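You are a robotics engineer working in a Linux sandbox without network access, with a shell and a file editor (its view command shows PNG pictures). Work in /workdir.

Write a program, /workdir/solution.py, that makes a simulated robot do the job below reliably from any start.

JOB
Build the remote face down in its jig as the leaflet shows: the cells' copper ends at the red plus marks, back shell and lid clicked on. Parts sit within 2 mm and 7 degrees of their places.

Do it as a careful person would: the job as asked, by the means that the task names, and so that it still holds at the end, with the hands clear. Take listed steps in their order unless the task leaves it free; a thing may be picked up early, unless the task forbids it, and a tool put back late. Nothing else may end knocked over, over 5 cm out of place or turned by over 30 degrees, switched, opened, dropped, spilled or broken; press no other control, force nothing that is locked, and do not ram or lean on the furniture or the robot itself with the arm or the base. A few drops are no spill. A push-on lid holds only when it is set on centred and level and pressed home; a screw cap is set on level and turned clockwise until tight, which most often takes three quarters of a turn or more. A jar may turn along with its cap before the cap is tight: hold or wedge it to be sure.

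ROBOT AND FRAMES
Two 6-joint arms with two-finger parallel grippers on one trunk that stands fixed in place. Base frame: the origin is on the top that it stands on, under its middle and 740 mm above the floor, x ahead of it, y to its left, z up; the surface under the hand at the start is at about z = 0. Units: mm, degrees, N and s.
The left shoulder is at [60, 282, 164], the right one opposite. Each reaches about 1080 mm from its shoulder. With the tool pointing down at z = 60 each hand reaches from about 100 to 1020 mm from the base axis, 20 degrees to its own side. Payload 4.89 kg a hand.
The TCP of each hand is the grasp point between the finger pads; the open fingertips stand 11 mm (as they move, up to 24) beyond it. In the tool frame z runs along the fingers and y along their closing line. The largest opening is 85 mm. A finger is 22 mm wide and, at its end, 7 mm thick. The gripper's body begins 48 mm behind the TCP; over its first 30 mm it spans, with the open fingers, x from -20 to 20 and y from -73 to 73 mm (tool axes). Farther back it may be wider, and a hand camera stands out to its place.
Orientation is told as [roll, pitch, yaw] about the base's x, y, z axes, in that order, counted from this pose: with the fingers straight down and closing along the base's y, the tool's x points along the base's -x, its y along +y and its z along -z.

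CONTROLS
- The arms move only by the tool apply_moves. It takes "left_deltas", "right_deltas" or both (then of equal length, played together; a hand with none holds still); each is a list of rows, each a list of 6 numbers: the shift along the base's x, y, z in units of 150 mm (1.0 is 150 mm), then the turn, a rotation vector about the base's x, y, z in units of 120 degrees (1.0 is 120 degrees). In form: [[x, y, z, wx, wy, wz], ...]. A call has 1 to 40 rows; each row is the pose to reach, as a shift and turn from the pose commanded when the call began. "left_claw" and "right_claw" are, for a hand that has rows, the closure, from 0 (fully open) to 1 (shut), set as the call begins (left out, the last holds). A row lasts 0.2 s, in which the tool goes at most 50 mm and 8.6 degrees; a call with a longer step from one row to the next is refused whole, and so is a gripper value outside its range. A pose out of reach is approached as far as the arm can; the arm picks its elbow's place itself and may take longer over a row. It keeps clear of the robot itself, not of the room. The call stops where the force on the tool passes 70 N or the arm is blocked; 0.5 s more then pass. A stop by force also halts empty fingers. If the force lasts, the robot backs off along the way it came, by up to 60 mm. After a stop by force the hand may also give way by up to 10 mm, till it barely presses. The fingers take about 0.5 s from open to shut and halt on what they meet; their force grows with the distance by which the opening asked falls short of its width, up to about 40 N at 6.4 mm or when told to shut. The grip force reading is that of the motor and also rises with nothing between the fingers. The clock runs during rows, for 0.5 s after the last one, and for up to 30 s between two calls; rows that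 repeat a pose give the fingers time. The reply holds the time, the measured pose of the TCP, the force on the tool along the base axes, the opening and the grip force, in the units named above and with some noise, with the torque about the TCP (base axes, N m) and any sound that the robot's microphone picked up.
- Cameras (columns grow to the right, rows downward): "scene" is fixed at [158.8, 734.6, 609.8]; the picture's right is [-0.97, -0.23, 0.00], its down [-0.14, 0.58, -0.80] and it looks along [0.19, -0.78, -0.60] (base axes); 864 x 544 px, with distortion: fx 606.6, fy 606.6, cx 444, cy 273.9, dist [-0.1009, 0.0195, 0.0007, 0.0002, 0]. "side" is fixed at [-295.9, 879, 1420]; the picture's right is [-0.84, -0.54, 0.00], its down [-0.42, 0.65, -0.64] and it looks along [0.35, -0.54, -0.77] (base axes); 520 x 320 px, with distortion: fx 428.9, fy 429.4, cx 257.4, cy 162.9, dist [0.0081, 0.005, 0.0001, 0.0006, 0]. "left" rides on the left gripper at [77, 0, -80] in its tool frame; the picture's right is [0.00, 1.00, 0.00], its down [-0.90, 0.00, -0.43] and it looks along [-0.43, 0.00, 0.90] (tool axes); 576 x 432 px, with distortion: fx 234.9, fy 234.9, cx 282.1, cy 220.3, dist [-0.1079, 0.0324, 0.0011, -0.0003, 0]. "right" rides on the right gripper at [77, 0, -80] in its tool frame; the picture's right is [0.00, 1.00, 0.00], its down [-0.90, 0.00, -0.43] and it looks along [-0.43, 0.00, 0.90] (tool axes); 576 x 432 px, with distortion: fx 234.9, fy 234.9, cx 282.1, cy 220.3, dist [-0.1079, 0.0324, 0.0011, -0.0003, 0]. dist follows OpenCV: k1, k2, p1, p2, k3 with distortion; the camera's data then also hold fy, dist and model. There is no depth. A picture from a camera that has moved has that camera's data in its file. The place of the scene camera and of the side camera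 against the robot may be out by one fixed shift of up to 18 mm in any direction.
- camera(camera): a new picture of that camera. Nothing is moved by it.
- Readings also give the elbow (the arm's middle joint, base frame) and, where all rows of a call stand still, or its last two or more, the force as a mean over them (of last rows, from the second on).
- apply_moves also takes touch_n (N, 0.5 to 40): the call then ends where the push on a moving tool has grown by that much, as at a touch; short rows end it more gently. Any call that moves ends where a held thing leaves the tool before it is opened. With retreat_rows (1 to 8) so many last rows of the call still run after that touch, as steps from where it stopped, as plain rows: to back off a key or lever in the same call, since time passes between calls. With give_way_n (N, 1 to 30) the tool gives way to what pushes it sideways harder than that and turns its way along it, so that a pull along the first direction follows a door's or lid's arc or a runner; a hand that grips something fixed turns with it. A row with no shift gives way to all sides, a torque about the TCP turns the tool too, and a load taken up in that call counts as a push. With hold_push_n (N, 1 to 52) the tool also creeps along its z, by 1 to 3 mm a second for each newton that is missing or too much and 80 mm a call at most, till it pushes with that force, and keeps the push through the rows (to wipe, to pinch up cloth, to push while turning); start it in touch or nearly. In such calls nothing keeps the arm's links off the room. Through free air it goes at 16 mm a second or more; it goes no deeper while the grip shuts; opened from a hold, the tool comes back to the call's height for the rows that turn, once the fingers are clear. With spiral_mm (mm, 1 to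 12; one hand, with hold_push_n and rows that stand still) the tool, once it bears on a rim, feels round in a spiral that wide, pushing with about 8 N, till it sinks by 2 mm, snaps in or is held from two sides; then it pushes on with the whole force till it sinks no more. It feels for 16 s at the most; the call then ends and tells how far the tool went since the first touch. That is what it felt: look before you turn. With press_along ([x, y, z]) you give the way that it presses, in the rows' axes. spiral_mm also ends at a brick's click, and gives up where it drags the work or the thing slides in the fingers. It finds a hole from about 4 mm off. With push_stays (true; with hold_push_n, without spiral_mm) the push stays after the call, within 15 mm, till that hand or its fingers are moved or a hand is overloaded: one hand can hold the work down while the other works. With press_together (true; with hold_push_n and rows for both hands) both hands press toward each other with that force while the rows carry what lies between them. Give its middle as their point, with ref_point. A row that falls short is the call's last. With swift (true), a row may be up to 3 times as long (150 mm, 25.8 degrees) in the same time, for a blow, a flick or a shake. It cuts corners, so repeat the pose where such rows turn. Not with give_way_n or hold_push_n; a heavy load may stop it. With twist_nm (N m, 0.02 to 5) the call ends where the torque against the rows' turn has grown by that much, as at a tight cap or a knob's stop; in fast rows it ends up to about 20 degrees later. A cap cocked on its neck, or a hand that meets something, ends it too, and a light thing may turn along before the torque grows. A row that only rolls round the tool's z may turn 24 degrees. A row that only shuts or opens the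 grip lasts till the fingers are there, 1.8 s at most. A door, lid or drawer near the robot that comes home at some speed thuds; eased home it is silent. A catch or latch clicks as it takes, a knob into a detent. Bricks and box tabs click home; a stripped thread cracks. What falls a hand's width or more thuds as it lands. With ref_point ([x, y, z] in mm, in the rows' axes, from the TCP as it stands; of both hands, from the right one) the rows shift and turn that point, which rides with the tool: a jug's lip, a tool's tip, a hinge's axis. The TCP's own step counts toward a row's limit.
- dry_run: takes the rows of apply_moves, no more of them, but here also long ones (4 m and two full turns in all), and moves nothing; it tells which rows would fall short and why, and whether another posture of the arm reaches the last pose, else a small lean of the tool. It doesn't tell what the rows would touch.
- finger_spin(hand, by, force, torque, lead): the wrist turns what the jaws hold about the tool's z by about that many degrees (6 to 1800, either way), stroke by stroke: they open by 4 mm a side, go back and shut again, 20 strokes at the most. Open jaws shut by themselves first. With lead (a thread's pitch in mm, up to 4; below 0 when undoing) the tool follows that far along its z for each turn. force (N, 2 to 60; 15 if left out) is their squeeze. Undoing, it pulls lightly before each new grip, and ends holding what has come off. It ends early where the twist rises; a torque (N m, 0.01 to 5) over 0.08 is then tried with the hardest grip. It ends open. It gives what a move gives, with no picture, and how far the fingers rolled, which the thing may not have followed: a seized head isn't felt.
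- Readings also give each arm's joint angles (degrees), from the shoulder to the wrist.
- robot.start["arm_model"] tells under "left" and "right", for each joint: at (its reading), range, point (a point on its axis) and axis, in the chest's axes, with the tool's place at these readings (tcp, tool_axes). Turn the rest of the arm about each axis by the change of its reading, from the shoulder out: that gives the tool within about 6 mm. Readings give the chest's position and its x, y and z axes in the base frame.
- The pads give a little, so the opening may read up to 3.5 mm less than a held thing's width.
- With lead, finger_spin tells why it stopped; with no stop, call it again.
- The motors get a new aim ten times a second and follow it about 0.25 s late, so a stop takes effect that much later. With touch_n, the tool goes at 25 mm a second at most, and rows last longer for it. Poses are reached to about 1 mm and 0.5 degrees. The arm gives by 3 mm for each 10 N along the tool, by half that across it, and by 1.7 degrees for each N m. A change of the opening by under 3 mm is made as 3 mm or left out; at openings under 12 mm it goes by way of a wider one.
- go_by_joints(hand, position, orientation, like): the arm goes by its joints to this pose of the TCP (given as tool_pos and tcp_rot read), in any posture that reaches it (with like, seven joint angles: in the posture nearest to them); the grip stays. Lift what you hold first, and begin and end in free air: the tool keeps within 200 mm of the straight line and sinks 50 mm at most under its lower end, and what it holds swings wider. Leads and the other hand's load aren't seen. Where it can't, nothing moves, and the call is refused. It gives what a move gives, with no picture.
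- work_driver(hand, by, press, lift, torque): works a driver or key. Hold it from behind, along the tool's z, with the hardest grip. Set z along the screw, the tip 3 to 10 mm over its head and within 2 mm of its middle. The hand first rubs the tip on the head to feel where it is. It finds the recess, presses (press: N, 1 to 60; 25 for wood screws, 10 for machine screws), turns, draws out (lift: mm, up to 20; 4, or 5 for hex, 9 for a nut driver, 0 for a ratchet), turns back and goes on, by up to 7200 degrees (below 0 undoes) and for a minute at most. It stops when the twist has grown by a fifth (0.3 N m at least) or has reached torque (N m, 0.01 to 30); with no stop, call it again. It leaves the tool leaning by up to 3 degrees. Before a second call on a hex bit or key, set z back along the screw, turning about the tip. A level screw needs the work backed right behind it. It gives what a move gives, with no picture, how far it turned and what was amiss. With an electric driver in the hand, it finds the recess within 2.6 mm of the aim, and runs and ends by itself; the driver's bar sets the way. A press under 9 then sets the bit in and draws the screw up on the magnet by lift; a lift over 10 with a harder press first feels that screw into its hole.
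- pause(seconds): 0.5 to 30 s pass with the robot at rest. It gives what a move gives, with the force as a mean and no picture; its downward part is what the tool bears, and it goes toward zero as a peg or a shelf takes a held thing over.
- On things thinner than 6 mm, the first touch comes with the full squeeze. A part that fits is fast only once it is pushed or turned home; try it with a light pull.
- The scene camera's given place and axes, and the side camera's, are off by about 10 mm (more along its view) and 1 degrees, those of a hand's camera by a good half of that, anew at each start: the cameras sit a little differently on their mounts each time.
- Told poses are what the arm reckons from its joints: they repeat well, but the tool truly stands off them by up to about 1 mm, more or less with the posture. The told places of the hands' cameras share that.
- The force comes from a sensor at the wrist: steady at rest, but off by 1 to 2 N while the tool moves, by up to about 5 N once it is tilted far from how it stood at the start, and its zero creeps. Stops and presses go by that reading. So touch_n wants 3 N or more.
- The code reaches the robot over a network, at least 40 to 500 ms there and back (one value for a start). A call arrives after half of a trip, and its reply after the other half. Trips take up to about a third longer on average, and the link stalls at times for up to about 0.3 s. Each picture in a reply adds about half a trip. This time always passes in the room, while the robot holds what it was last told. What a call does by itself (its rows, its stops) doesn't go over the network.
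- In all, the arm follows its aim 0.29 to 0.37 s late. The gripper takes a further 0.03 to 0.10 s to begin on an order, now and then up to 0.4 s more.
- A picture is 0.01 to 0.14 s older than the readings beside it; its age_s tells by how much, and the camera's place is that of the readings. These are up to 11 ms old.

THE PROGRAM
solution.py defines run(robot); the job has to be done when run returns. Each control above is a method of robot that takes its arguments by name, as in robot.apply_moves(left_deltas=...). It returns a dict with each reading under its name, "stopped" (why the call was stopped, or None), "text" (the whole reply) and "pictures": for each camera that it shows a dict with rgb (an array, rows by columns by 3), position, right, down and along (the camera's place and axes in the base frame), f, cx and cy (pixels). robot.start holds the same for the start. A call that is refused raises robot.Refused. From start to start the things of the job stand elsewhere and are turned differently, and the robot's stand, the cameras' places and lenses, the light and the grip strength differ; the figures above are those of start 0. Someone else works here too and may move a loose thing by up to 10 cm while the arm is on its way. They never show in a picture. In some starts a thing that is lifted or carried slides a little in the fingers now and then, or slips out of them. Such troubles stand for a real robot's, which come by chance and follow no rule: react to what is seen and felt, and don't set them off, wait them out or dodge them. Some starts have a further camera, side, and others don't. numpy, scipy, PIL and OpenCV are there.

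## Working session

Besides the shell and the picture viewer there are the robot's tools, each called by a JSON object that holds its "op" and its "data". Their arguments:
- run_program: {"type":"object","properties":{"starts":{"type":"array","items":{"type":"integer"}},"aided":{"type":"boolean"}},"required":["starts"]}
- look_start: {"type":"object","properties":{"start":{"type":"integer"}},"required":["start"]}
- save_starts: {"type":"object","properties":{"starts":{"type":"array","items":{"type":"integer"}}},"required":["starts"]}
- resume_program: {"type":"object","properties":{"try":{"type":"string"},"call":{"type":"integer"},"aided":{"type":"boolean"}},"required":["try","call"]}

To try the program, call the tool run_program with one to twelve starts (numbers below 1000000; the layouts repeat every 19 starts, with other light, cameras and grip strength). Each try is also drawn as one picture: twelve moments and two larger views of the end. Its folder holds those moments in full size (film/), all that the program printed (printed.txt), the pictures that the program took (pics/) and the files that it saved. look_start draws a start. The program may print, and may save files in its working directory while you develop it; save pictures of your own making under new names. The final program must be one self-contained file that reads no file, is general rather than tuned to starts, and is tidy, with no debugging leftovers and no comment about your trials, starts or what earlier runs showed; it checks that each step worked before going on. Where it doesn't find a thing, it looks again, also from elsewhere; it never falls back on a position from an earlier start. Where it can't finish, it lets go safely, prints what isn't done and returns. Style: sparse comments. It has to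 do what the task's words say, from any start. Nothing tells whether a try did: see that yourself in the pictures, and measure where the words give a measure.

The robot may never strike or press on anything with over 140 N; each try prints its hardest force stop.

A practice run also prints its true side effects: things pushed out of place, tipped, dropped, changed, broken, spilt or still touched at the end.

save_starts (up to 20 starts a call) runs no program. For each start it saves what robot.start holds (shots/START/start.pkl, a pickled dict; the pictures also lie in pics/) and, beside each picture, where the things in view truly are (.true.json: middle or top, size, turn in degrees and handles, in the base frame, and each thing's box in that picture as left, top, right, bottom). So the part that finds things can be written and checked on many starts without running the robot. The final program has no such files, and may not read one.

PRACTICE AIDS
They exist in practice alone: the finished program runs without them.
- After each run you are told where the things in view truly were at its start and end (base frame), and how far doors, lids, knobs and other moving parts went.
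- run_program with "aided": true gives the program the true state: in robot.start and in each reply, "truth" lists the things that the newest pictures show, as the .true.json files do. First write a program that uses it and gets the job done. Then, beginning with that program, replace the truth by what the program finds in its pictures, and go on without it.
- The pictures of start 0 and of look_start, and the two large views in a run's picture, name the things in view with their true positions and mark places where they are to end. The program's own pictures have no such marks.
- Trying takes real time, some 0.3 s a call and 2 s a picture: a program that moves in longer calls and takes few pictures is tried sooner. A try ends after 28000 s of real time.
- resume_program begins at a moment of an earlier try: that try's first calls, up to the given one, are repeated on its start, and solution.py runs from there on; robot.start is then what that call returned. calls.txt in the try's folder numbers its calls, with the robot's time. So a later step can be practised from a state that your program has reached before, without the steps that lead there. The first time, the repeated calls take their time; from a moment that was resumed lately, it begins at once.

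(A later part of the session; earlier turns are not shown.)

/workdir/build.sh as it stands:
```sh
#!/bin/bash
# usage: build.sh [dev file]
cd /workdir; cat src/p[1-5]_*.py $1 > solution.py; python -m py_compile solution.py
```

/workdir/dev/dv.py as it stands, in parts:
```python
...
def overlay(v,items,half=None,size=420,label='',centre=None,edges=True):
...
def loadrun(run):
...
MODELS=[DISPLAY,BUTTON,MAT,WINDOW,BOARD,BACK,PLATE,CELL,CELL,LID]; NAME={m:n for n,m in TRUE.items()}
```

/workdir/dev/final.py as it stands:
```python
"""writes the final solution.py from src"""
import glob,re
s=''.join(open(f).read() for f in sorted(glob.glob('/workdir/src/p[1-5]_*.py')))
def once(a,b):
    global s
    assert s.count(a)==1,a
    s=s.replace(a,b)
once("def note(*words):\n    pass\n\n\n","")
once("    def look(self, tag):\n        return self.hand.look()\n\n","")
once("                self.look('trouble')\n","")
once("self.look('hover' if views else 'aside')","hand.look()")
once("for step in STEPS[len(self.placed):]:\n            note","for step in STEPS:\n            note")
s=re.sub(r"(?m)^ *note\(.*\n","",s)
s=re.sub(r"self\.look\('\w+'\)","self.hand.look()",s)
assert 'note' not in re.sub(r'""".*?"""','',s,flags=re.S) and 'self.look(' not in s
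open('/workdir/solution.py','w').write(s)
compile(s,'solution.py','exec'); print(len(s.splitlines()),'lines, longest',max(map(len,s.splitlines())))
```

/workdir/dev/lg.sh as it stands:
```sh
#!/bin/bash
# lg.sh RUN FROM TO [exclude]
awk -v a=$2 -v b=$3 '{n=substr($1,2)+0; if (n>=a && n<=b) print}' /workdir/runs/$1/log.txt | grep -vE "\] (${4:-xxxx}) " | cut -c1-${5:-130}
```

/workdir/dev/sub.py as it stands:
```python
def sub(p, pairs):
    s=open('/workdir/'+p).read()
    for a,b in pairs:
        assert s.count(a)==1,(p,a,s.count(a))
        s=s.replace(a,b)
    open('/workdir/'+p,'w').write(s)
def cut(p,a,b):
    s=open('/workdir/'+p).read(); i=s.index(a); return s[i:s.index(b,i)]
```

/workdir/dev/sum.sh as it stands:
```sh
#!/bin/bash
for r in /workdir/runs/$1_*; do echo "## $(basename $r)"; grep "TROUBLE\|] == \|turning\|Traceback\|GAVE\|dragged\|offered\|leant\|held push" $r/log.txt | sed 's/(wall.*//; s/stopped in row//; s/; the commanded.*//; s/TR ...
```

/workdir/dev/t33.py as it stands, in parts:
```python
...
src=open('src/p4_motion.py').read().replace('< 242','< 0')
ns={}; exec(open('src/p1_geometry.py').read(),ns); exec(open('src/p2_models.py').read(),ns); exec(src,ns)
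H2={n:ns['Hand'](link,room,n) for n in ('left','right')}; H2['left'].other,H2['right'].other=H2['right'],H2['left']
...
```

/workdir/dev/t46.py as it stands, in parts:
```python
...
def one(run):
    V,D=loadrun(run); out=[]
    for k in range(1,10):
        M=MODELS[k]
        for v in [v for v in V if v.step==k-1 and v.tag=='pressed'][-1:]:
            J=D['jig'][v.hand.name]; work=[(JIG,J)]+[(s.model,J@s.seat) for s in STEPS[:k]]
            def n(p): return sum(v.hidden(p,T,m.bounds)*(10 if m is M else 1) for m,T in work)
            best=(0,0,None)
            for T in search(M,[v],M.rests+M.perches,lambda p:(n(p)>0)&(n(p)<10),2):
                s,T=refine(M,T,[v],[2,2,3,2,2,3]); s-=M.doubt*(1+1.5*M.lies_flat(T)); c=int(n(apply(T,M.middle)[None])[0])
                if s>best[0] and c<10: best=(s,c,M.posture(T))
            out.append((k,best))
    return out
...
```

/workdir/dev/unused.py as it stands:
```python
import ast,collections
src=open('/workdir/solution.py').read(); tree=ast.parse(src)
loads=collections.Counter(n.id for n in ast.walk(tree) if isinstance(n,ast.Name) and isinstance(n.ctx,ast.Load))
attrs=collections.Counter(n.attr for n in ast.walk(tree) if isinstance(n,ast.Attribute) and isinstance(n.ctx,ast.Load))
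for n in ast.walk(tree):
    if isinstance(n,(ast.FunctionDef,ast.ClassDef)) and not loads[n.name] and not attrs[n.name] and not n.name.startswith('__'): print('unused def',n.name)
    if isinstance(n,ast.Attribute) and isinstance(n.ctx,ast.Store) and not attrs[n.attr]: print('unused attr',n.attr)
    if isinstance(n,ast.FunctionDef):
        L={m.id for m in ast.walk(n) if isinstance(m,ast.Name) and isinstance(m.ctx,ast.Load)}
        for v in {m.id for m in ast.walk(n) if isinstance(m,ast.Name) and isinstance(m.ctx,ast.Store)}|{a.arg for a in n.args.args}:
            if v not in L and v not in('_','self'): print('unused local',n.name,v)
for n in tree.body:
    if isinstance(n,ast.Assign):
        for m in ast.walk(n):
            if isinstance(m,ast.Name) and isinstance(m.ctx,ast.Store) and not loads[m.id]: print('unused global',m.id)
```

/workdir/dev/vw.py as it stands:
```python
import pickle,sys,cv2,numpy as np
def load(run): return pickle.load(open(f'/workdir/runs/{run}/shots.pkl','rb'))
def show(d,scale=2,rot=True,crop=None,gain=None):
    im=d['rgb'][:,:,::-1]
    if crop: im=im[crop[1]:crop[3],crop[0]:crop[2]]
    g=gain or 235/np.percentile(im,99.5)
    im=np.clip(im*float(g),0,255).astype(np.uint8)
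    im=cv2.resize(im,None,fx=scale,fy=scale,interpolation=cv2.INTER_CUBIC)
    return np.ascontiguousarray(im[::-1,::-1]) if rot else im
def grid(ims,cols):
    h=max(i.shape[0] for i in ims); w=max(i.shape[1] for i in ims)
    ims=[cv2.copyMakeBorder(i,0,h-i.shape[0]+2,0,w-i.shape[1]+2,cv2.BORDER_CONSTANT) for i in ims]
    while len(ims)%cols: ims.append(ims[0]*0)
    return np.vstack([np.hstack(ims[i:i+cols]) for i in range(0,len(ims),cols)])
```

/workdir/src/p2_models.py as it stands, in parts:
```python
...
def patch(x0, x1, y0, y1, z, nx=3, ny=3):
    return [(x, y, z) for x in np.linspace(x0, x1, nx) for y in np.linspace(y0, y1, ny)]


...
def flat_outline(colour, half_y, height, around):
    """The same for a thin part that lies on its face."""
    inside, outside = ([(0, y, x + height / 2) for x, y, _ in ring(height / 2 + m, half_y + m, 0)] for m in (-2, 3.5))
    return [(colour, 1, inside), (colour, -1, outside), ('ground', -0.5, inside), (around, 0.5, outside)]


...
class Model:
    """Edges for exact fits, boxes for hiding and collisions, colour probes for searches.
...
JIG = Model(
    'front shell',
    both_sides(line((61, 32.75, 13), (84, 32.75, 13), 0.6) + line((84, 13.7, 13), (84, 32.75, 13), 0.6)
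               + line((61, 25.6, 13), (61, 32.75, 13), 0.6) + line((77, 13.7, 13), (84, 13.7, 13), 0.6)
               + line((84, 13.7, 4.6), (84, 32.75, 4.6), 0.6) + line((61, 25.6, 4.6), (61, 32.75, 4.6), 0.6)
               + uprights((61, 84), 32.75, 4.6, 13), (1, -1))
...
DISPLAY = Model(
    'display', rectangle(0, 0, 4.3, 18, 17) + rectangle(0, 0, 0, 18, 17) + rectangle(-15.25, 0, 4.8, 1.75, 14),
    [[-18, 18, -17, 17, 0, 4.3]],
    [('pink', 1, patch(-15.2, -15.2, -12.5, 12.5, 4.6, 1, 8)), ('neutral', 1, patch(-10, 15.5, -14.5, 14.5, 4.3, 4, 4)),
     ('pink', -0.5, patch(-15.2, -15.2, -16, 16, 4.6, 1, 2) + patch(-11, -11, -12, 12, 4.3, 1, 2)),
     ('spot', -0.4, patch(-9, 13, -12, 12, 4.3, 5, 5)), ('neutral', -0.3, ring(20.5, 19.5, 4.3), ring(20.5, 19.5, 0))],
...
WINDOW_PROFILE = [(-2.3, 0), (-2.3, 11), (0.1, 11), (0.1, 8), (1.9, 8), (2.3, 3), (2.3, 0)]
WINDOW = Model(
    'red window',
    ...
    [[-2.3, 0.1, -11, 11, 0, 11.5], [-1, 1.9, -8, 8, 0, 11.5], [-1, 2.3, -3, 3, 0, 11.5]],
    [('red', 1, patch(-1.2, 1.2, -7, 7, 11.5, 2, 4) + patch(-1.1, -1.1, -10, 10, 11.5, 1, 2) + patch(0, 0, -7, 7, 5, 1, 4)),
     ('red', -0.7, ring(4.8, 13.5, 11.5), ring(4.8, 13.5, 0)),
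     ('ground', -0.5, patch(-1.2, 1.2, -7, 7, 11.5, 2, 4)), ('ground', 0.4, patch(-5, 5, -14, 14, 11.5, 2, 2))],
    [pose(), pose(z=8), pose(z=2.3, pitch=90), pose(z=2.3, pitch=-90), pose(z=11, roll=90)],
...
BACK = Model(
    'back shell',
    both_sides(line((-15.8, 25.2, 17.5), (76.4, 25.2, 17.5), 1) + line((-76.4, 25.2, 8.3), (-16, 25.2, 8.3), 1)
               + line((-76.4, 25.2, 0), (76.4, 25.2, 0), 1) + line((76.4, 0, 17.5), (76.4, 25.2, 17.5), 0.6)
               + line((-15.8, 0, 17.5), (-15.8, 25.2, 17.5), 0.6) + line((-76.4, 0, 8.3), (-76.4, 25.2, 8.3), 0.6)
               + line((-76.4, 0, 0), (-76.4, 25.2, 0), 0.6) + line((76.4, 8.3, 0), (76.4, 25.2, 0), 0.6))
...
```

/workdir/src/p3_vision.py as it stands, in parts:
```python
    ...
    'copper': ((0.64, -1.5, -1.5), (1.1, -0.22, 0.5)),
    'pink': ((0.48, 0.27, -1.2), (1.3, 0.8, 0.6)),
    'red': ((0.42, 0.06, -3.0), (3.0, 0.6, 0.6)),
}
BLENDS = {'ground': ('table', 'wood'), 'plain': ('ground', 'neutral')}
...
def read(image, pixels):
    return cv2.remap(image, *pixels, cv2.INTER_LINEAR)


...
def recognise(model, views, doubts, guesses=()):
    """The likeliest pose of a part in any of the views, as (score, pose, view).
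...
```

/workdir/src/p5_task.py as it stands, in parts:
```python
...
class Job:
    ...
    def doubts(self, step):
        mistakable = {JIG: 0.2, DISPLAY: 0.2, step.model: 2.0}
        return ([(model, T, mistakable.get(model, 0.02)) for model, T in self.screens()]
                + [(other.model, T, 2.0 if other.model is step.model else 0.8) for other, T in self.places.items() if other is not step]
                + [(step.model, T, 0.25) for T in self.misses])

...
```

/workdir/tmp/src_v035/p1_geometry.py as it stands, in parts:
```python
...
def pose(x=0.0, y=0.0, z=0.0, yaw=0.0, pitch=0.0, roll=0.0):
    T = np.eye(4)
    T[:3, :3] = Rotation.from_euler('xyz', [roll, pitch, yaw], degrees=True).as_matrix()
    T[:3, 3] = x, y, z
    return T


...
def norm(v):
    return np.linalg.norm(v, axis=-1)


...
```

```bash
cd /workdir/dev; cat > t48.py <<'E'
"""survey scores of display and window"""
from dv import *
import glob,warnings,multiprocessing as mp; warnings.simplefilter('ignore'); cv2.setNumThreads(1)
exec(compile(open('/workdir/src/p5_task.py').read(),'p5','exec'))
def one(run):
    V,D=loadrun(run); out=[]
    W=[v for v in V if v.tag=='low' and v.s['call']<54]
    for k in (0,3):
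        M=MODELS[k]; P=[v.s['places'] for v in V if k in v.s['places']][0]
        doubts=[(JIG,D['jig']['left'],0.2)]+[(MODELS[j],T,0.8) for j,T in P.items() if j!=k and (k==3 and j!=6 or j in (2,4,5,9))]
        s,T,v=recognise(M,W,doubts); out.append((s,norm((T-P[k])[:2,3])))
    return out
if __name__=='__main__':
    R=np.array(mp.Pool(2).map(one,[os.path.basename(p) for p in sorted(glob.glob('../runs/035_*')+glob.glob('../runs/037_*'))],1))
    for i in (0,1): print(R[:,i,0],R[:,i,1].max())
E
time python t48.py; python - <<'E'
from sub import sub
sub('src/p3_vision.py', [("'pink': ((0.48, 0.27, -1.2), (1.3, 0.8, 0.6))","'pink': ((0.48, 0.33, -0.8), (1.05, 0.8, 0.6))")])
sub('src/p2_models.py', [
("('ground', -0.5, inside),\n            ('ground', 0.4, [(0, y", "('ground', -0.5, inside), ('pink', -1, inside),\n            ('plain', 0.4, [(0, y"),
("('ground', -0.5, patch(-1.2, 1.2, -7, 7, 11.5, 2, 4)), ('ground', 0.4, patch(-5, 5, -14, 14, 11.5, 2, 2))],",
 "('ground', -0.5, WINDOW_TOP), ('pink', -1, WINDOW_TOP), ('plain', 0.4, patch(-5, 5, -14, 14, 11.5, 2, 2))],"),
("[('red', 1, patch(-1.2, 1.2, -7, 7, 11.5, 2, 4) + patch", "[('red', 1, WINDOW_TOP + patch"),
("WINDOW = Model(", "WINDOW_TOP = patch(-1.2, 1.2, -7, 7, 11.5, 2, 4)\nWINDOW = Model("),
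])
E
python t48.py; python t46.py | grep "window\|mat"
```

```text
[1.66 1.67 1.82 1.73 1.75 1.72 1.73 1.79 1.67 1.77 1.67 1.87 1.73 1.74 1.82 1.74] 3.2840137055006657
[1.88 1.84 1.75 1.72 1.84 1.8  1.82 1.78 1.6  1.48 1.71 1.88 1.88 1.68 1.71 1.72] 4.683993188352705
[1.64 1.64 1.8  1.72 1.71 1.66 1.68 1.66 1.65 1.73 1.66 1.85 1.69 1.6  1.77 1.73] 9.499604659918202
[1.88 1.84 1.75 1.72 1.84 1.8  1.82 1.78 1.6  1.48 1.71 1.88 1.88 1.68 1.71 1.72] 4.683993188352705
key mat 1.01/1u 0.98/1u 0.91/1u 0.91/2u 0.90/2u 0.87/1u 0.87/1u 0.85/2u 0.84/2u
red window 1.16/2f 1.12/2f 1.12/2f 1.04/2f 1.02/2f 1.00/2f 1.00/2f 0.99/0f 0.95/2f
real	0m26.391s
user	0m45.485s
sys	0m3.537s
```

```bash
cd /workdir/dev; python - <<'E'
from sub import sub
sub('src/p3_vision.py', [("    'pink': ((0.48, 0.33, -0.8), (1.05, 0.8, 0.6)),\n","    'pink': ((0.48, 0.27, -1.2), (1.3, 0.8, 0.6)),\n    'bright pink': ((0.48, 0.33, -0.8), (1.05, 0.8, 0.6)),\n")])
sub('src/p2_models.py', [
("('ground', -0.5, inside), ('pink', -1, inside),","('ground', -0.5, inside), ('bright pink', -1, inside),"),
("('pink', -1, WINDOW_TOP)","('bright pink', -1, WINDOW_TOP)"),
("('ground', -0.5, inside), (around, 0.5, outside)]","('ground', -0.5, inside), ('bright pink', -1, inside),\n            (around, 0.5, outside)]"),
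])
sub('src/p5_task.py', [("{JIG: 0.2, DISPLAY: 0.2, step.model: 2.0}","{JIG: 0.2, step.model: 2.0}")])
E
python t46.py | grep "window"; time python bench.py "k==3" > ../tmp/b_win.txt; cat ../tmp/b_win.txt
```

```text
red window 1.18/0u 1.15/1u 1.10/0u 1.10/1u 1.07/2u 1.06/0u 1.04/0u 0.91/2u 0.88/1u
706 276 red win D [230, -121, 20] -90 19 | [ 0.   1.  -1.2] y180 t-1 n2 s1.52
707 178 red win D [290, -142, 8] -55 78 | [0.1 0.5 0.3] y0 t12 n2 s1.54
2 of 71 mean time 2.9
real	1m48.117s
user	3m27.962s
sys	0m1.052s
```

```bash
cd /workdir/dev; sed -e 's/for k in range(1,10):$/for k in (3,):/' -e 's/best=(s,c,M.posture(T))/best=(s,c,M.posture(T)+" "+run+" "+desc(inv(J)@T)+" | "+desc(inv(J)@v.s["places"][3]))/' -e 's/^    for k in range(1,10): print.*/    for k,b in sorted(R,key=lambda r:-r[1][0])[:10]: print(round(b[0],2),*b[1:])/' t46.py > t46b.py; python t46b.py
```

```text
1.18 0 upright 035_start1908 30.07 -2.06 20.75 r1.5 p-4.3 y-179.9 | -16.76 63.62 0.09 r-0.0 p0.1 y-85.5
1.15 1 upright 037_start1907 29.74 1.40 14.37 r-0.8 p-5.7 y-179.7 | 60.35 146.97 0.19 r-0.1 p0.0 y-164.4
1.1 0 upright 037_start1905 29.73 -0.98 17.56 r-0.8 p-6.0 y179.7 | 66.72 -110.94 -0.03 r0.1 p0.0 y2.6
1.1 1 upright 037_start1906 29.50 -2.36 15.42 r0.5 p-7.7 y-179.7 | -150.44 196.72 0.20 r0.0 p-0.1 y30.5
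1.07 2 upright 035_start1914 29.25 2.44 11.99 r1.1 p-7.8 y-179.7 | -131.43 62.48 0.70 r-0.0 p0.0 y-27.2
1.06 0 upright 037_start1901 30.54 0.83 22.57 r-1.2 p-5.6 y-179.9 | -386.41 3.07 8.34 r0.0 p0.0 y85.7
1.04 0 upright 035_start1915 30.53 -0.94 22.84 r-1.9 p-1.7 y-180.0 | 125.37 90.59 0.15 r0.0 p0.1 y-173.1
0.91 2 upright 037_start1902 33.32 2.18 7.04 r-0.1 p-6.7 y-11.0 | -350.94 -138.80 -0.59 r-0.0 p-0.0 y71.3
0.88 1 upright 037_start1900 30.06 -5.06 13.99 r4.8 p0.5 y2.4 | -133.27 161.10 -0.04 r0.1 p0.1 y-3.2
0.88 0 upright 035_start1912 30.15 1.30 18.30 r0.5 p-1.8 y-180.0 | -157.19 45.20 2.68 r112.5 p89.9 y174.5
```

```bash
cd /workdir/dev; python - <<'E'
from sub import sub
sub('src/p2_models.py', [
("[('red', 1, WINDOW_TOP + patch(-1.1, -1.1, -10, 10, 11.5, 1, 2) + patch(0, 0, -7, 7, 5, 1, 4)),","[('red', 1, WINDOW_BODY), ('bright pink', -2, WINDOW_BODY),"),
("('bright pink', -1, WINDOW_TOP), ",""),
("WINDOW = Model(", "WINDOW_BODY = WINDOW_TOP + patch(-1.1, -1.1, -10, 10, 11.5, 1, 2) + patch(0, 0, -7, 7, 5, 1, 4)\nWINDOW = Model("),
])
E
python t46b.py | cut -c1-75; python t48.py;  python bench.py "k==3" > ../tmp/b_win.txt; cat ../tmp/b_win.txt
```

```text
0.87 2 flat 037_start1911 36.83 3.80 2.71 r173.6 p86.3 y173.7 | -48.98 -111
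0.86 2 flat 035_start1911 38.00 4.49 1.34 r158.2 p85.6 y159.5 | -49.16 -112
0.84 2 flat 037_start1902 43.09 -0.72 -3.14 r-171.5 p-83.2 y-8.5 | -350.94 
0.8 2 on end 037_start1901 26.21 14.96 14.40 r94.9 p4.7 y87.7 | -386.41 3.0
0.8 2 on end 035_start1915 26.30 15.40 11.91 r93.5 p2.5 y90.4 | 125.37 90.5
0.79 2 flat 035_start1910 41.57 7.86 0.80 r-155.3 p-85.2 y-23.2 | 4.64 -69.
0.77 2 flat 035_start1909 28.21 -3.31 11.29 r102.5 p82.0 y104.6 | -442.33 2
0.69 2 on end 037_start1904 24.83 17.02 8.63 r88.7 p0.3 y85.8 | -300.19 113
0.67 2 on end 037_start1907 22.67 16.89 14.86 r91.2 p0.3 y75.9 | 60.35 146.
0.65 2 on end 035_start1913 21.06 18.13 11.72 r90.9 p-1.2 y76.7 | 15.79 149
[1.66 1.67 1.82 1.73 1.75 1.72 1.73 1.79 1.67 1.77 1.67 1.87 1.73 1.74 1.82 1.74] 3.2840137055006657
[1.88 1.84 1.75 1.72 1.84 1.8  1.82 1.78 1.6  1.48 1.71 1.88 1.88 1.68 1.71 1.72] 4.683993188352705
706 276 red win D [230, -121, 20] -90 19 | [ 0.   1.  -1.2] y180 t-1 n2 s1.52
707 178 red win D [290, -142, 8] -55 78 | [0.1 0.5 0.3] y0 t12 n2 s1.54
2 of 71 mean time 3.0
```

```bash
cd /workdir/dev; time python bench.py "dropped and k!=3" > ../tmp/b_new.txt; cat ../tmp/b_new.txt
```

```text
032 357 back sh D [276, -46, 25] -89 90 | lost
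707 334 back sh D [316, -52, 19] -90 23 | [ 0.2  1.2 -8.4] y-1 t-23 n2 s1.00
707 360 back sh D [314, -50, 20] -90 22 | [ 1.1 -0.7 -9.4] y-1 t-22 n2 s1.00
725 347 battery D [370, -358, 8] 110 7 | [-1.2  1.  -1.1] y-0 t0 n2 s1.65
726 250 cell D [217, -426, 19] -95 11 | [ -2.4 -20.4 -14. ] y1 t0 n2 s1.41
726 376 cell D [287, -1, 26] -90 11 | [ -22.4 -162.2  -21.3] y74 t0 n2 s1.49
029 519 cell D [264, -141, 11] 171 58 | [-1.6  1.7  3. ] y1 t0 n2 s1.42
700 391 cell D [288, -1, 26] -90 97 | [ 39.8 -11.  -17.9] y89 t0 n2 s1.39
720 213 contact D [479, -365, 2] -169 90 | [ 0.3  0.1 -0.2] y0 t-9 n2 s1.47
705 282 contact D [276, 23, 29] -89 12 | lost
706 588 contact D [263, 24, 13] 180 93 | [ -20.9 -224.1   -5. ] y0 t-66 n2 s1.07
700 80 display D [285, -88, 16] -94 7 | [ 1.  29.7 -1.7] y-180 t-7 n2 s1.13
700 105 display D [282, -87, 17] -89 23 | [-1.5 -2.3  3.3] y-2 t-11 n2 s1.14
706 80 display D [231, -91, 15] -93 5 | [ 0.2 -0.7  1.9] y-2 t8 n2 s1.17
722 196 power b D [186, 390, 21] -89 0 | [ 113.9 -508.4  -16.9] y-2 t0 n1 s0.90
022 282 power b D [294, 92, 15] 174 180 | [-0.3  0.2  0.4] y-1 t-9 n2 s1.39
349 173 power b D [464, 29, 7] -100 90 | [ 0.  -2.9 -2.6] y-1 t-90 n2 s1.01
349 211 power b D [422, 43, 4] -9 180 | [ 0.1 -1.4  0.1] y0 t-7 n2 s1.56
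685 105 power b D [255, 196, 12] 57 180 | [ 0.8  0.6 -1.9] y-3 t-8 n2 s1.50
19 of 120 mean time 3.7
real	3m50.536s
user	7m27.666s
sys	0m2.006s
```

```bash
cd /workdir; python dev/final.py; python dev/unused.py; cp solution.py tmp/final_v038.py; cp solution.py tmp/final_keep.py; cp -r src tmp/src_v038; timeout 170 python dev/mock.py 4 0.1 015_start9 2>&1 | tail -1 | cut -c1-300; ./build.sh dev/aid.py
```

```text
1802 lines, longest 144
== display | == power button | == key mat | == red window | TROUBLE something is in the way of the fingers | == circuit board | == back shell | == contact plate | == cell | == cell | TROUBLE force | == battery lid | TROUBLE force | calls 225 15 s
```

{"op": "run_program", "data": {"starts": [1916,1917,1918,1919,1922,1929,1931,1933]}}

```text
start 1916: the program ran to its end; ended at 553 s after 317 calls; force stops 0; side effects: none; picture: runs/038_start1916/film.png
truly, at the start (base frame, mm): display middle [187.0, 164.0, 19.0], turned -98.0 degrees; key mat middle [198.0, 241.0, 20.0], turned -98.0 degrees; orange power button middle [208.0, 305.0, 21.0], turned -98.0 degrees; red window middle [438.0, 353.0, 6.0], turned 102.0 degrees; circuit board middle [266.0, 186.0, 22.0], turned -98.0 degrees; small black cell middle [254.0, -287.0, 19.0], turned -85.0 degrees; small black cell middle [261.0, -372.0, 19.0], turned -85.0 degrees; back shell middle [327.0, -256.0, 19.0], turned -85.0 degrees; battery lid middle [389.0, -442.0, 8.0], turned -66.0 degrees; leaflet middle [563.0, -140.0, 133.0], turned -73.0 degrees; left parts board middle [228.0, 201.0, 9.0], turned -98.0 degrees; front shell middle [278.0, -45.0, 14.0], turned -90.0 degrees
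truly, at the end (base frame, mm): display middle [278.0, -90.0, 13.0], turned -90.0 degrees; key mat middle [278.0, -14.0, 11.0], turned -89.0 degrees; orange power button middle [278.0, -54.0, 12.0], turned -90.0 degrees; circuit board middle [277.0, -45.0, 21.0], turned -90.0 degrees; contact plate middle [278.0, 23.0, 26.0], turned 90.0 degrees; small black cell middle [287.0, -1.0, 26.0], turned -90.0 degrees; small black cell middle [268.0, -1.0, 26.0], turned 90.0 degrees; back shell middle [278.0, -45.0, 23.0], turned -90.0 degrees; battery lid middle [278.0, 2.0, 28.0], turned -90.0 degrees

start 1917: the program ran to its end; ended at 533 s after 333 calls; force stops 0; side effects: none; picture: runs/038_start1917/film.png
truly, at the start (base frame, mm): display middle [255.0, 166.0, 19.0], turned -100.0 degrees; key mat middle [268.0, 242.0, 20.0], turned -100.0 degrees; orange power button middle [279.0, 306.0, 21.0], turned -100.0 degrees; red window middle [392.0, 31.0, 6.0], turned -6.0 degrees; circuit board middle [334.0, 185.0, 22.0], turned -100.0 degrees; contact plate middle [369.0, -140.0, 5.0], turned 177.0 degrees; small black cell middle [261.0, -332.0, 19.0], turned -59.0 degrees; small black cell middle [305.0, -404.0, 19.0], turned -59.0 degrees; back shell middle [362.0, -291.0, 19.0], turned -170.0 degrees; battery lid middle [438.0, -471.0, 6.0], turned -16.0 degrees; leaflet middle [614.0, -111.0, 133.0], turned -86.0 degrees; left parts board middle [296.0, 201.0, 9.0], turned -100.0 degrees; right parts board middle [302.0, -330.0, 14.0], turned -59.0 degrees; front shell middle [278.0, -45.0, 14.0], turned -90.0 degrees
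truly, at the end (base frame, mm): display middle [279.0, -90.0, 13.0], turned -90.0 degrees; key mat middle [278.0, -14.0, 11.0], turned -91.0 degrees; orange power button middle [279.0, -54.0, 12.0], turned -90.0 degrees; red window middle [279.0, -119.0, 17.0], turned -90.0 degrees; circuit board middle [279.0, -45.0, 21.0], turned -90.0 degrees; contact plate middle [279.0, 23.0, 26.0], turned -89.0 degrees; small black cell middle [288.0, -1.0, 26.0], turned -90.0 degrees; small black cell middle [269.0, -1.0, 26.0], turned 90.0 degrees; back shell middle [278.0, -45.0, 23.0], turned -90.0 degrees; battery lid middle [278.0, 1.0, 28.0], turned -90.0 degrees

start 1918: the program ran to its end; ended at 538 s after 324 calls; force stops 0; side effects: none; picture: runs/038_start1918/film.png
truly, at the start (base frame, mm): display middle [244.0, 214.0, 19.0], turned -69.0 degrees; key mat middle [217.0, 286.0, 20.0], turned -69.0 degrees; orange power button middle [194.0, 347.0, 21.0], turned -69.0 degrees; red window middle [349.0, 177.0, 14.0], turned 157.0 degrees; circuit board middle [303.0, 271.0, 22.0], turned -69.0 degrees; contact plate middle [254.0, -110.0, 12.0], turned 38.0 degrees; small black cell middle [268.0, -230.0, 19.0], turned -90.0 degrees; small black cell middle [267.0, -315.0, 19.0], turned -90.0 degrees; back shell middle [343.0, -205.0, 19.0], turned -90.0 degrees; battery lid middle [336.0, -473.0, 6.0], turned 179.0 degrees; leaflet middle [521.0, 87.0, 133.0], turned -90.0 degrees; right parts board middle [303.0, -250.0, 14.0], turned -90.0 degrees; front shell middle [228.0, 5.0, 14.0], turned -90.0 degrees
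truly, at the end (base frame, mm): display middle [229.0, -40.0, 13.0], turned -90.0 degrees; key mat middle [228.0, 37.0, 11.0], turned -90.0 degrees; orange power button middle [229.0, -4.0, 12.0], turned -90.0 degrees; circuit board middle [229.0, 6.0, 21.0], turned -89.0 degrees; contact plate middle [228.0, 73.0, 26.0], turned 90.0 degrees; small black cell middle [238.0, 49.0, 26.0], turned -90.0 degrees; small black cell middle [219.0, 49.0, 26.0], turned 90.0 degrees; back shell middle [228.0, 5.0, 23.0], turned -90.0 degrees; battery lid middle [228.0, 52.0, 28.0], turned -90.0 degrees

start 1919: the program ran to its end; ended at 586 s after 316 calls; force stops 0; side effects: none; picture: runs/038_start1919/film.png
truly, at the start (base frame, mm): display middle [301.0, 211.0, 19.0], turned -56.0 degrees; key mat middle [258.0, 274.0, 20.0], turned -56.0 degrees; orange power button middle [221.0, 328.0, 21.0], turned -56.0 degrees; red window middle [440.0, 88.0, 6.0], turned -94.0 degrees; circuit board middle [345.0, 280.0, 22.0], turned -56.0 degrees; contact plate middle [140.0, -91.0, 5.0], turned 159.0 degrees; small black cell middle [216.0, -332.0, 19.0], turned -83.0 degrees; small black cell middle [226.0, -416.0, 19.0], turned -83.0 degrees; back shell middle [288.0, -298.0, 19.0], turned -83.0 degrees; battery lid middle [409.0, -425.0, 6.0], turned -156.0 degrees; leaflet middle [613.0, -26.0, 133.0], turned -86.0 degrees; left parts board middle [306.0, 265.0, 9.0], turned -56.0 degrees; front shell middle [278.0, -45.0, 14.0], turned -90.0 degrees
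truly, at the end (base frame, mm): display middle [278.0, -90.0, 13.0], turned -90.0 degrees; key mat middle [279.0, -13.0, 11.0], turned -90.0 degrees; orange power button middle [278.0, -54.0, 12.0], turned -90.0 degrees; circuit board middle [278.0, -44.0, 21.0], turned -90.0 degrees; contact plate middle [279.0, 23.0, 26.0], turned 90.0 degrees; small black cell middle [269.0, -1.0, 26.0], turned 91.0 degrees; small black cell middle [288.0, -1.0, 26.0], turned -90.0 degrees; back shell middle [278.0, -45.0, 23.0], turned -90.0 degrees; battery lid middle [278.0, 1.0, 28.0], turned -90.0 degrees

start 1922: the program ran to its end; ended at 686 s after 361 calls; force stops 0; side effects: none; picture: runs/038_start1922/film.png
truly, at the start (base frame, mm): display middle [187.0, 248.0, 19.0], turned -89.0 degrees; key mat middle [187.0, 325.0, 20.0], turned -89.0 degrees; orange power button middle [186.0, 390.0, 21.0], turned -89.0 degrees; red window middle [419.0, 367.0, 6.0], turned -7.0 degrees; circuit board middle [262.0, 281.0, 22.0], turned -89.0 degrees; contact plate middle [390.0, -11.0, 5.0], turned -104.0 degrees; small black cell middle [302.0, -195.0, 19.0], turned -90.0 degrees; small black cell middle [302.0, -280.0, 19.0], turned -90.0 degrees; back shell middle [438.0, -251.0, 15.0], turned -78.0 degrees; battery lid middle [447.0, -405.0, 6.0], turned -69.0 degrees; leaflet middle [580.0, 100.0, 133.0], turned -104.0 degrees; right parts board middle [338.0, -215.0, 14.0], turned -90.0 degrees; front shell middle [278.0, 55.0, 14.0], turned -90.0 degrees
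truly, at the end (base frame, mm): display middle [279.0, 10.0, 13.0], turned -90.0 degrees; key mat middle [278.0, 86.0, 11.0], turned -90.0 degrees; orange power button middle [278.0, 46.0, 12.0], turned -89.0 degrees; red window middle [279.0, -19.0, 17.0], turned -90.0 degrees; circuit board middle [278.0, 55.0, 21.0], turned -90.0 degrees; back shell middle [278.0, 55.0, 23.0], turned -90.0 degrees; battery lid middle [278.0, 101.0, 28.0], turned -90.0 degrees

start 1929: the program ran to its end; ended at 510 s after 318 calls; force stops 0; side effects: none; picture: runs/038_start1929/film.png
truly, at the start (base frame, mm): display middle [283.0, 167.0, 19.0], turned -90.0 degrees; key mat middle [282.0, 244.0, 20.0], turned -90.0 degrees; orange power button middle [282.0, 309.0, 21.0], turned -90.0 degrees; red window middle [208.0, -50.0, 6.0], turned 100.0 degrees; circuit board middle [357.0, 200.0, 22.0], turned -90.0 degrees; contact plate middle [396.0, -263.0, 5.0], turned 171.0 degrees; small black cell middle [203.0, -333.0, 19.0], turned -82.0 degrees; small black cell middle [215.0, -418.0, 19.0], turned -82.0 degrees; back shell middle [275.0, -299.0, 19.0], turned -82.0 degrees; battery lid middle [567.0, -413.0, 6.0], turned -140.0 degrees; leaflet middle [585.0, -11.0, 133.0], turned -91.0 degrees; left parts board middle [317.0, 209.0, 9.0], turned -90.0 degrees
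truly, at the end (base frame, mm): display middle [279.0, -90.0, 13.0], turned -90.0 degrees; key mat middle [279.0, -14.0, 11.0], turned -90.0 degrees; orange power button middle [279.0, -54.0, 12.0], turned -91.0 degrees; circuit board middle [279.0, -44.0, 21.0], turned -90.0 degrees; contact plate middle [279.0, 23.0, 26.0], turned -90.0 degrees; small black cell middle [288.0, -1.0, 26.0], turned -90.0 degrees; small black cell middle [269.0, -1.0, 26.0], turned 90.0 degrees; back shell middle [279.0, -45.0, 23.0], turned -90.0 degrees; battery lid middle [278.0, 1.0, 28.0], turned -90.0 degrees

start 1931: the program ran to its end; ended at 540 s after 333 calls; force stops 0; side effects: none; picture: runs/038_start1931/film.png
truly, at the start (base frame, mm): display middle [223.0, 167.0, 19.0], turned -100.0 degrees; key mat middle [236.0, 243.0, 20.0], turned -100.0 degrees; orange power button middle [247.0, 307.0, 21.0], turned -100.0 degrees; red window middle [328.0, 59.0, 2.0], turned 93.0 degrees; circuit board middle [303.0, 186.0, 22.0], turned -100.0 degrees; small black cell middle [326.0, -323.0, 19.0], turned -98.0 degrees; small black cell middle [313.0, -407.0, 19.0], turned -98.0 degrees; back shell middle [404.0, -309.0, 19.0], turned -98.0 degrees; battery lid middle [380.0, -579.0, 6.0], turned 104.0 degrees; leaflet middle [596.0, -42.0, 133.0], turned -95.0 degrees; right parts board middle [358.0, -348.0, 14.0], turned -98.0 degrees; front shell middle [278.0, -95.0, 14.0], turned -90.0 degrees
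truly, at the end (base frame, mm): display middle [278.0, -140.0, 13.0], turned -90.0 degrees; key mat middle [278.0, -64.0, 11.0], turned -91.0 degrees; orange power button middle [278.0, -104.0, 12.0], turned -90.0 degrees; circuit board middle [278.0, -95.0, 21.0], turned -90.0 degrees; contact plate middle [279.0, -27.0, 26.0], turned -90.0 degrees; small black cell middle [288.0, -51.0, 26.0], turned -90.0 degrees; small black cell middle [269.0, -52.0, 26.0], turned 90.0 degrees; back shell middle [278.0, -95.0, 23.0], turned -90.0 degrees; battery lid middle [278.0, -49.0, 28.0], turned -90.0 degrees

start 1933: the program ran to its end; ended at 576 s after 326 calls; force stops 0; side effects: none; picture: runs/038_start1933/film.png
truly, at the start (base frame, mm): display middle [298.0, 206.0, 19.0], turned -90.0 degrees; key mat middle [298.0, 283.0, 20.0], turned -90.0 degrees; orange power button middle [299.0, 348.0, 21.0], turned -90.0 degrees; red window middle [340.0, 86.0, 6.0], turned -117.0 degrees; circuit board middle [373.0, 238.0, 22.0], turned -90.0 degrees; contact plate middle [481.0, -339.0, 5.0], turned 139.0 degrees; small black cell middle [258.0, -350.0, 19.0], turned -80.0 degrees; small black cell middle [273.0, -434.0, 19.0], turned -80.0 degrees; back shell middle [293.0, -221.0, 15.0], turned 7.0 degrees; battery lid middle [393.0, -425.0, 12.0], turned -163.0 degrees; leaflet middle [570.0, 12.0, 133.0], turned -83.0 degrees; left parts board middle [333.0, 248.0, 9.0], turned -90.0 degrees; front shell middle [278.0, -45.0, 14.0], turned -90.0 degrees
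truly, at the end (base frame, mm): display middle [278.0, -90.0, 13.0], turned -90.0 degrees; key mat middle [278.0, -14.0, 11.0], turned -90.0 degrees; orange power button middle [279.0, -54.0, 12.0], turned -90.0 degrees; circuit board middle [278.0, -45.0, 21.0], turned -90.0 degrees; contact plate middle [278.0, 23.0, 26.0], turned 90.0 degrees; small black cell middle [288.0, -1.0, 26.0], turned -90.0 degrees; small black cell middle [269.0, -1.0, 26.0], turned 90.0 degrees; back shell middle [278.0, -45.0, 23.0], turned -90.0 degrees; battery lid middle [278.0, 1.0, 28.0], turned -90.0 degrees
```

```bash
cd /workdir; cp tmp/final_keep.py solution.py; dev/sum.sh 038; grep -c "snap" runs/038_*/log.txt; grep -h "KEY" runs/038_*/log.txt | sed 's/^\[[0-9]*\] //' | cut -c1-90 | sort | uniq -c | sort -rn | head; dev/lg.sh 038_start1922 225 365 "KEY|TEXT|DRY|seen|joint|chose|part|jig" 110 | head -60
```

```text
## 038_start1916
[54] display |[78] power button |[103] key mat |[127] red window |[154] circuit board |[178] back shell |[208] contact plate |[234] cell |[259] cell |[286] battery lid |[317] end |
## 038_start1917
[54] display |[78] power button |[102] key mat |[126] red window |[150] circuit board |[174] back shell |[211] contact plate |[235] cell |[260] cell |[285] battery lid |[299] !  17 (right hand): the held thing left the tool|[333] end |
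## 038_start1918
[54] display |[78] power button |[103] key mat |[127] red window |[151] circuit board |[175] back shell |[213] contact plate |[237] cell |[262] cell |[293] battery lid |[324] end |
## 038_start1919
[54] display |[78] power button |[103] key mat |[127] red window |[151] circuit board |[176] back shell |[206] contact plate |[230] cell |[256] cell |[285] battery lid |[316] end |
## 038_start1922
[54] display |[79] power button |[111] key mat |[124] !  12 (right hand): the held thing left the tool|[161] red window |[172] !  6 (right hand): the held thing left the tool|[199] circuit board |[223] back shell |[253] contact plate |[277] cell |[302] cell |[328] battery lid |[361] end |
## 038_start1929
[54] display |[78] power button |[102] key mat |[126] red window |[151] circuit board |[175] back shell |[205] contact plate |[232] cell |[257] cell |[287] battery lid |[318] end |
## 038_start1931
[54] display |[78] power button |[103] key mat |[127] red window |[146] offered|[167] circuit board |[191] back shell |[221] contact plate |[248] cell |[276] cell |[302] battery lid |[333] end |
## 038_start1933
[54] display |[78] power button |[102] key mat |[126] red window |[150] circuit board |[174] back shell |[211] contact plate |[243] cell |[269] cell |[295] battery lid |[326] end |
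runs/038_start1916/log.txt:2
runs/038_start1917/log.txt:2
runs/038_start1918/log.txt:2
runs/038_start1919/log.txt:2
runs/038_start1922/log.txt:2
runs/038_start1929/log.txt:2
runs/038_start1931/log.txt:2
runs/038_start1933/log.txt:2
     16 KEY heard snap
[233] grip [ 0.26  0.3   0.01 -0.19  0.08 -0.22] 50.40 35.8 [ 0.1 -1.  -0.4]
[235] held [ 0.1   0.08  0.16  0.27 -0.1   0.21] 50.40
[237] held [ 0.07  0.12 -0.01  0.32  0.03 -0.03] 50.40
[241] down 0.00 [-0.8   0.43  1.19  0.45  0.   -0.08] [-0.6 -1.   3.1]
[241] down 0.00 [-0.8   0.43  1.19  0.45  0.   -0.08] [-0.6 -1.   3.1]
[246] press 8 True 1.84 [-0.8 -1.   0.7]
[248] press 25 True 1.64 [-1.  -1.7  2.9]
[250] press 40 True 0.54 [-0.6 -1.7  3.3]
[253] pressed [-0.44  0.34 -0.02  0.42  0.42 -0.04] 0.64
[253] == contact plate (wall 1612s, robot 469s)
[263] grip [ 0.08 -0.54 -0.55  0.    0.    0.13] 3.10 36.4 [ 0.2 -1.7  0.6]
[265] held [0. 0. 0. 0. 0. 0.] 3.10
[267] held [0. 0. 0. 0. 0. 0.] 3.10
[269] down 0.35 [ 0.1  -0.48  0.74 -0.09 -0.08  0.08] [ 0.1 -2.3  0.2]
[269] down 0.35 [ 0.1  -0.48  0.74 -0.09 -0.08  0.08] [ 0.1 -2.3  0.2]
[274] press 8 True -0.27 [ 0.1 -0.7  0.9]
[277] pressed [-0.2   0.1   0.03  0.01 -0.02  0.16] 0.54
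[277] == cell (wall 1763s, robot 512s)
[278] marks 0.90 0.00
[288] grip [-0.42 -0.14  0.21 -0.2  -0.2  -0.24] 10.10 33.6 [-0.1 -0.7 -0.6]
[290] held [-0.04 -0.08  0.16  0.   -0.17 -0.12] 10.10
[292] held [ 0.18  0.2   0.08  0.   -0.74 -0.27] 10.10
[294] down 0.46 [-0.12 -0.21  0.95 -0.03  0.09 -0.09] [-0.3 -1.  -0.6]
[294] down 0.46 [-0.12 -0.21  0.95 -0.03  0.09 -0.09] [-0.3 -1.  -0.6]
[299] press 8 True -0.31 [ 0.3 -0.6  1.3]
[302] pressed [-0.98 -0.23 -0.06 -0.   -0.3  -0.99] 0.69
[302] == cell (wall 1930s, robot 558s)
[303] marks 0.85 0.00
[313] grip [-0.25  0.59 -0.87  0.2   0.    0.04] 10.10 27.6 [ 0.  -1.2  2.3]
[315] held [-0.31  0.14  0.04 -0.01 -0.16 -0.05] 10.10
[318] held [-0.12 -0.1   0.26 -0.   -0.19  0.07] 10.10
[320] down 1.78 [ 0.26 -0.03  1.67 -0.04  0.05  0.09] [ 0.1 -1.7 -1.3]
[320] down 1.78 [ 0.26 -0.03  1.67 -0.04  0.05  0.09] [ 0.1 -1.7 -1.3]
[325] press 8 True -0.53 [-1.  -0.1  0.9]
[328] pressed [ 0.37  0.57 -0.16  0.    0.03 -0.06] 0.77
[328] == battery lid (wall 2077s, robot 605s)
[340] grip [ 0.28 -0.52 -0.58 -0.2  -0.1  -0.15] 50.40 39.4 [-0.4 -1.1 -0.7]
[342] held [-0.67 -0.19  0.61 -0.39  0.23 -0.28] 50.40
[344] held [-0.06  0.18  0.18  0.39 -0.15  0.12] 50.40
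[346] down 0.00 [ 0.12 -0.13  9.2   0.04 -0.19  0.05] [ 0.1 -0.4  0.9]
[347] down 0.00 [ 0.59  0.42  0.5   0.14  0.11 -0.05] [-1.7 -0.9  3.3]
[352] press 8 True 1.93 [-0.8 -1.   1.1]
[354] press 25 True 0.53 [-0.5 -1.2  1.8]
[357] pressed [-0.27  0.35  0.6   0.3   1.84 -0.21] 0.74
[361] == end (wall 2422s, robot 686s)
```

```bash
cd /workdir/dev; python - <<'E'
from dv import *
import glob
ims=[]
for p in sorted(glob.glob('../runs/038_*')):
    run=os.path.basename(p); V,D=loadrun(run)
    for k in (8,9):
        v=[v for v in V if v.step==k and v.tag=='pressed'][-1]; J=D['jig'][v.hand.name]
        ims.append(overlay(v,[(BACK,J@pose(z=16))],75,310,f'{run[-4:]} {k}',centre=[-44,0,10],edges=False))
cv2.imwrite('../tmp/a.png',grid(ims,4))
E
```

```text
(no output)
```

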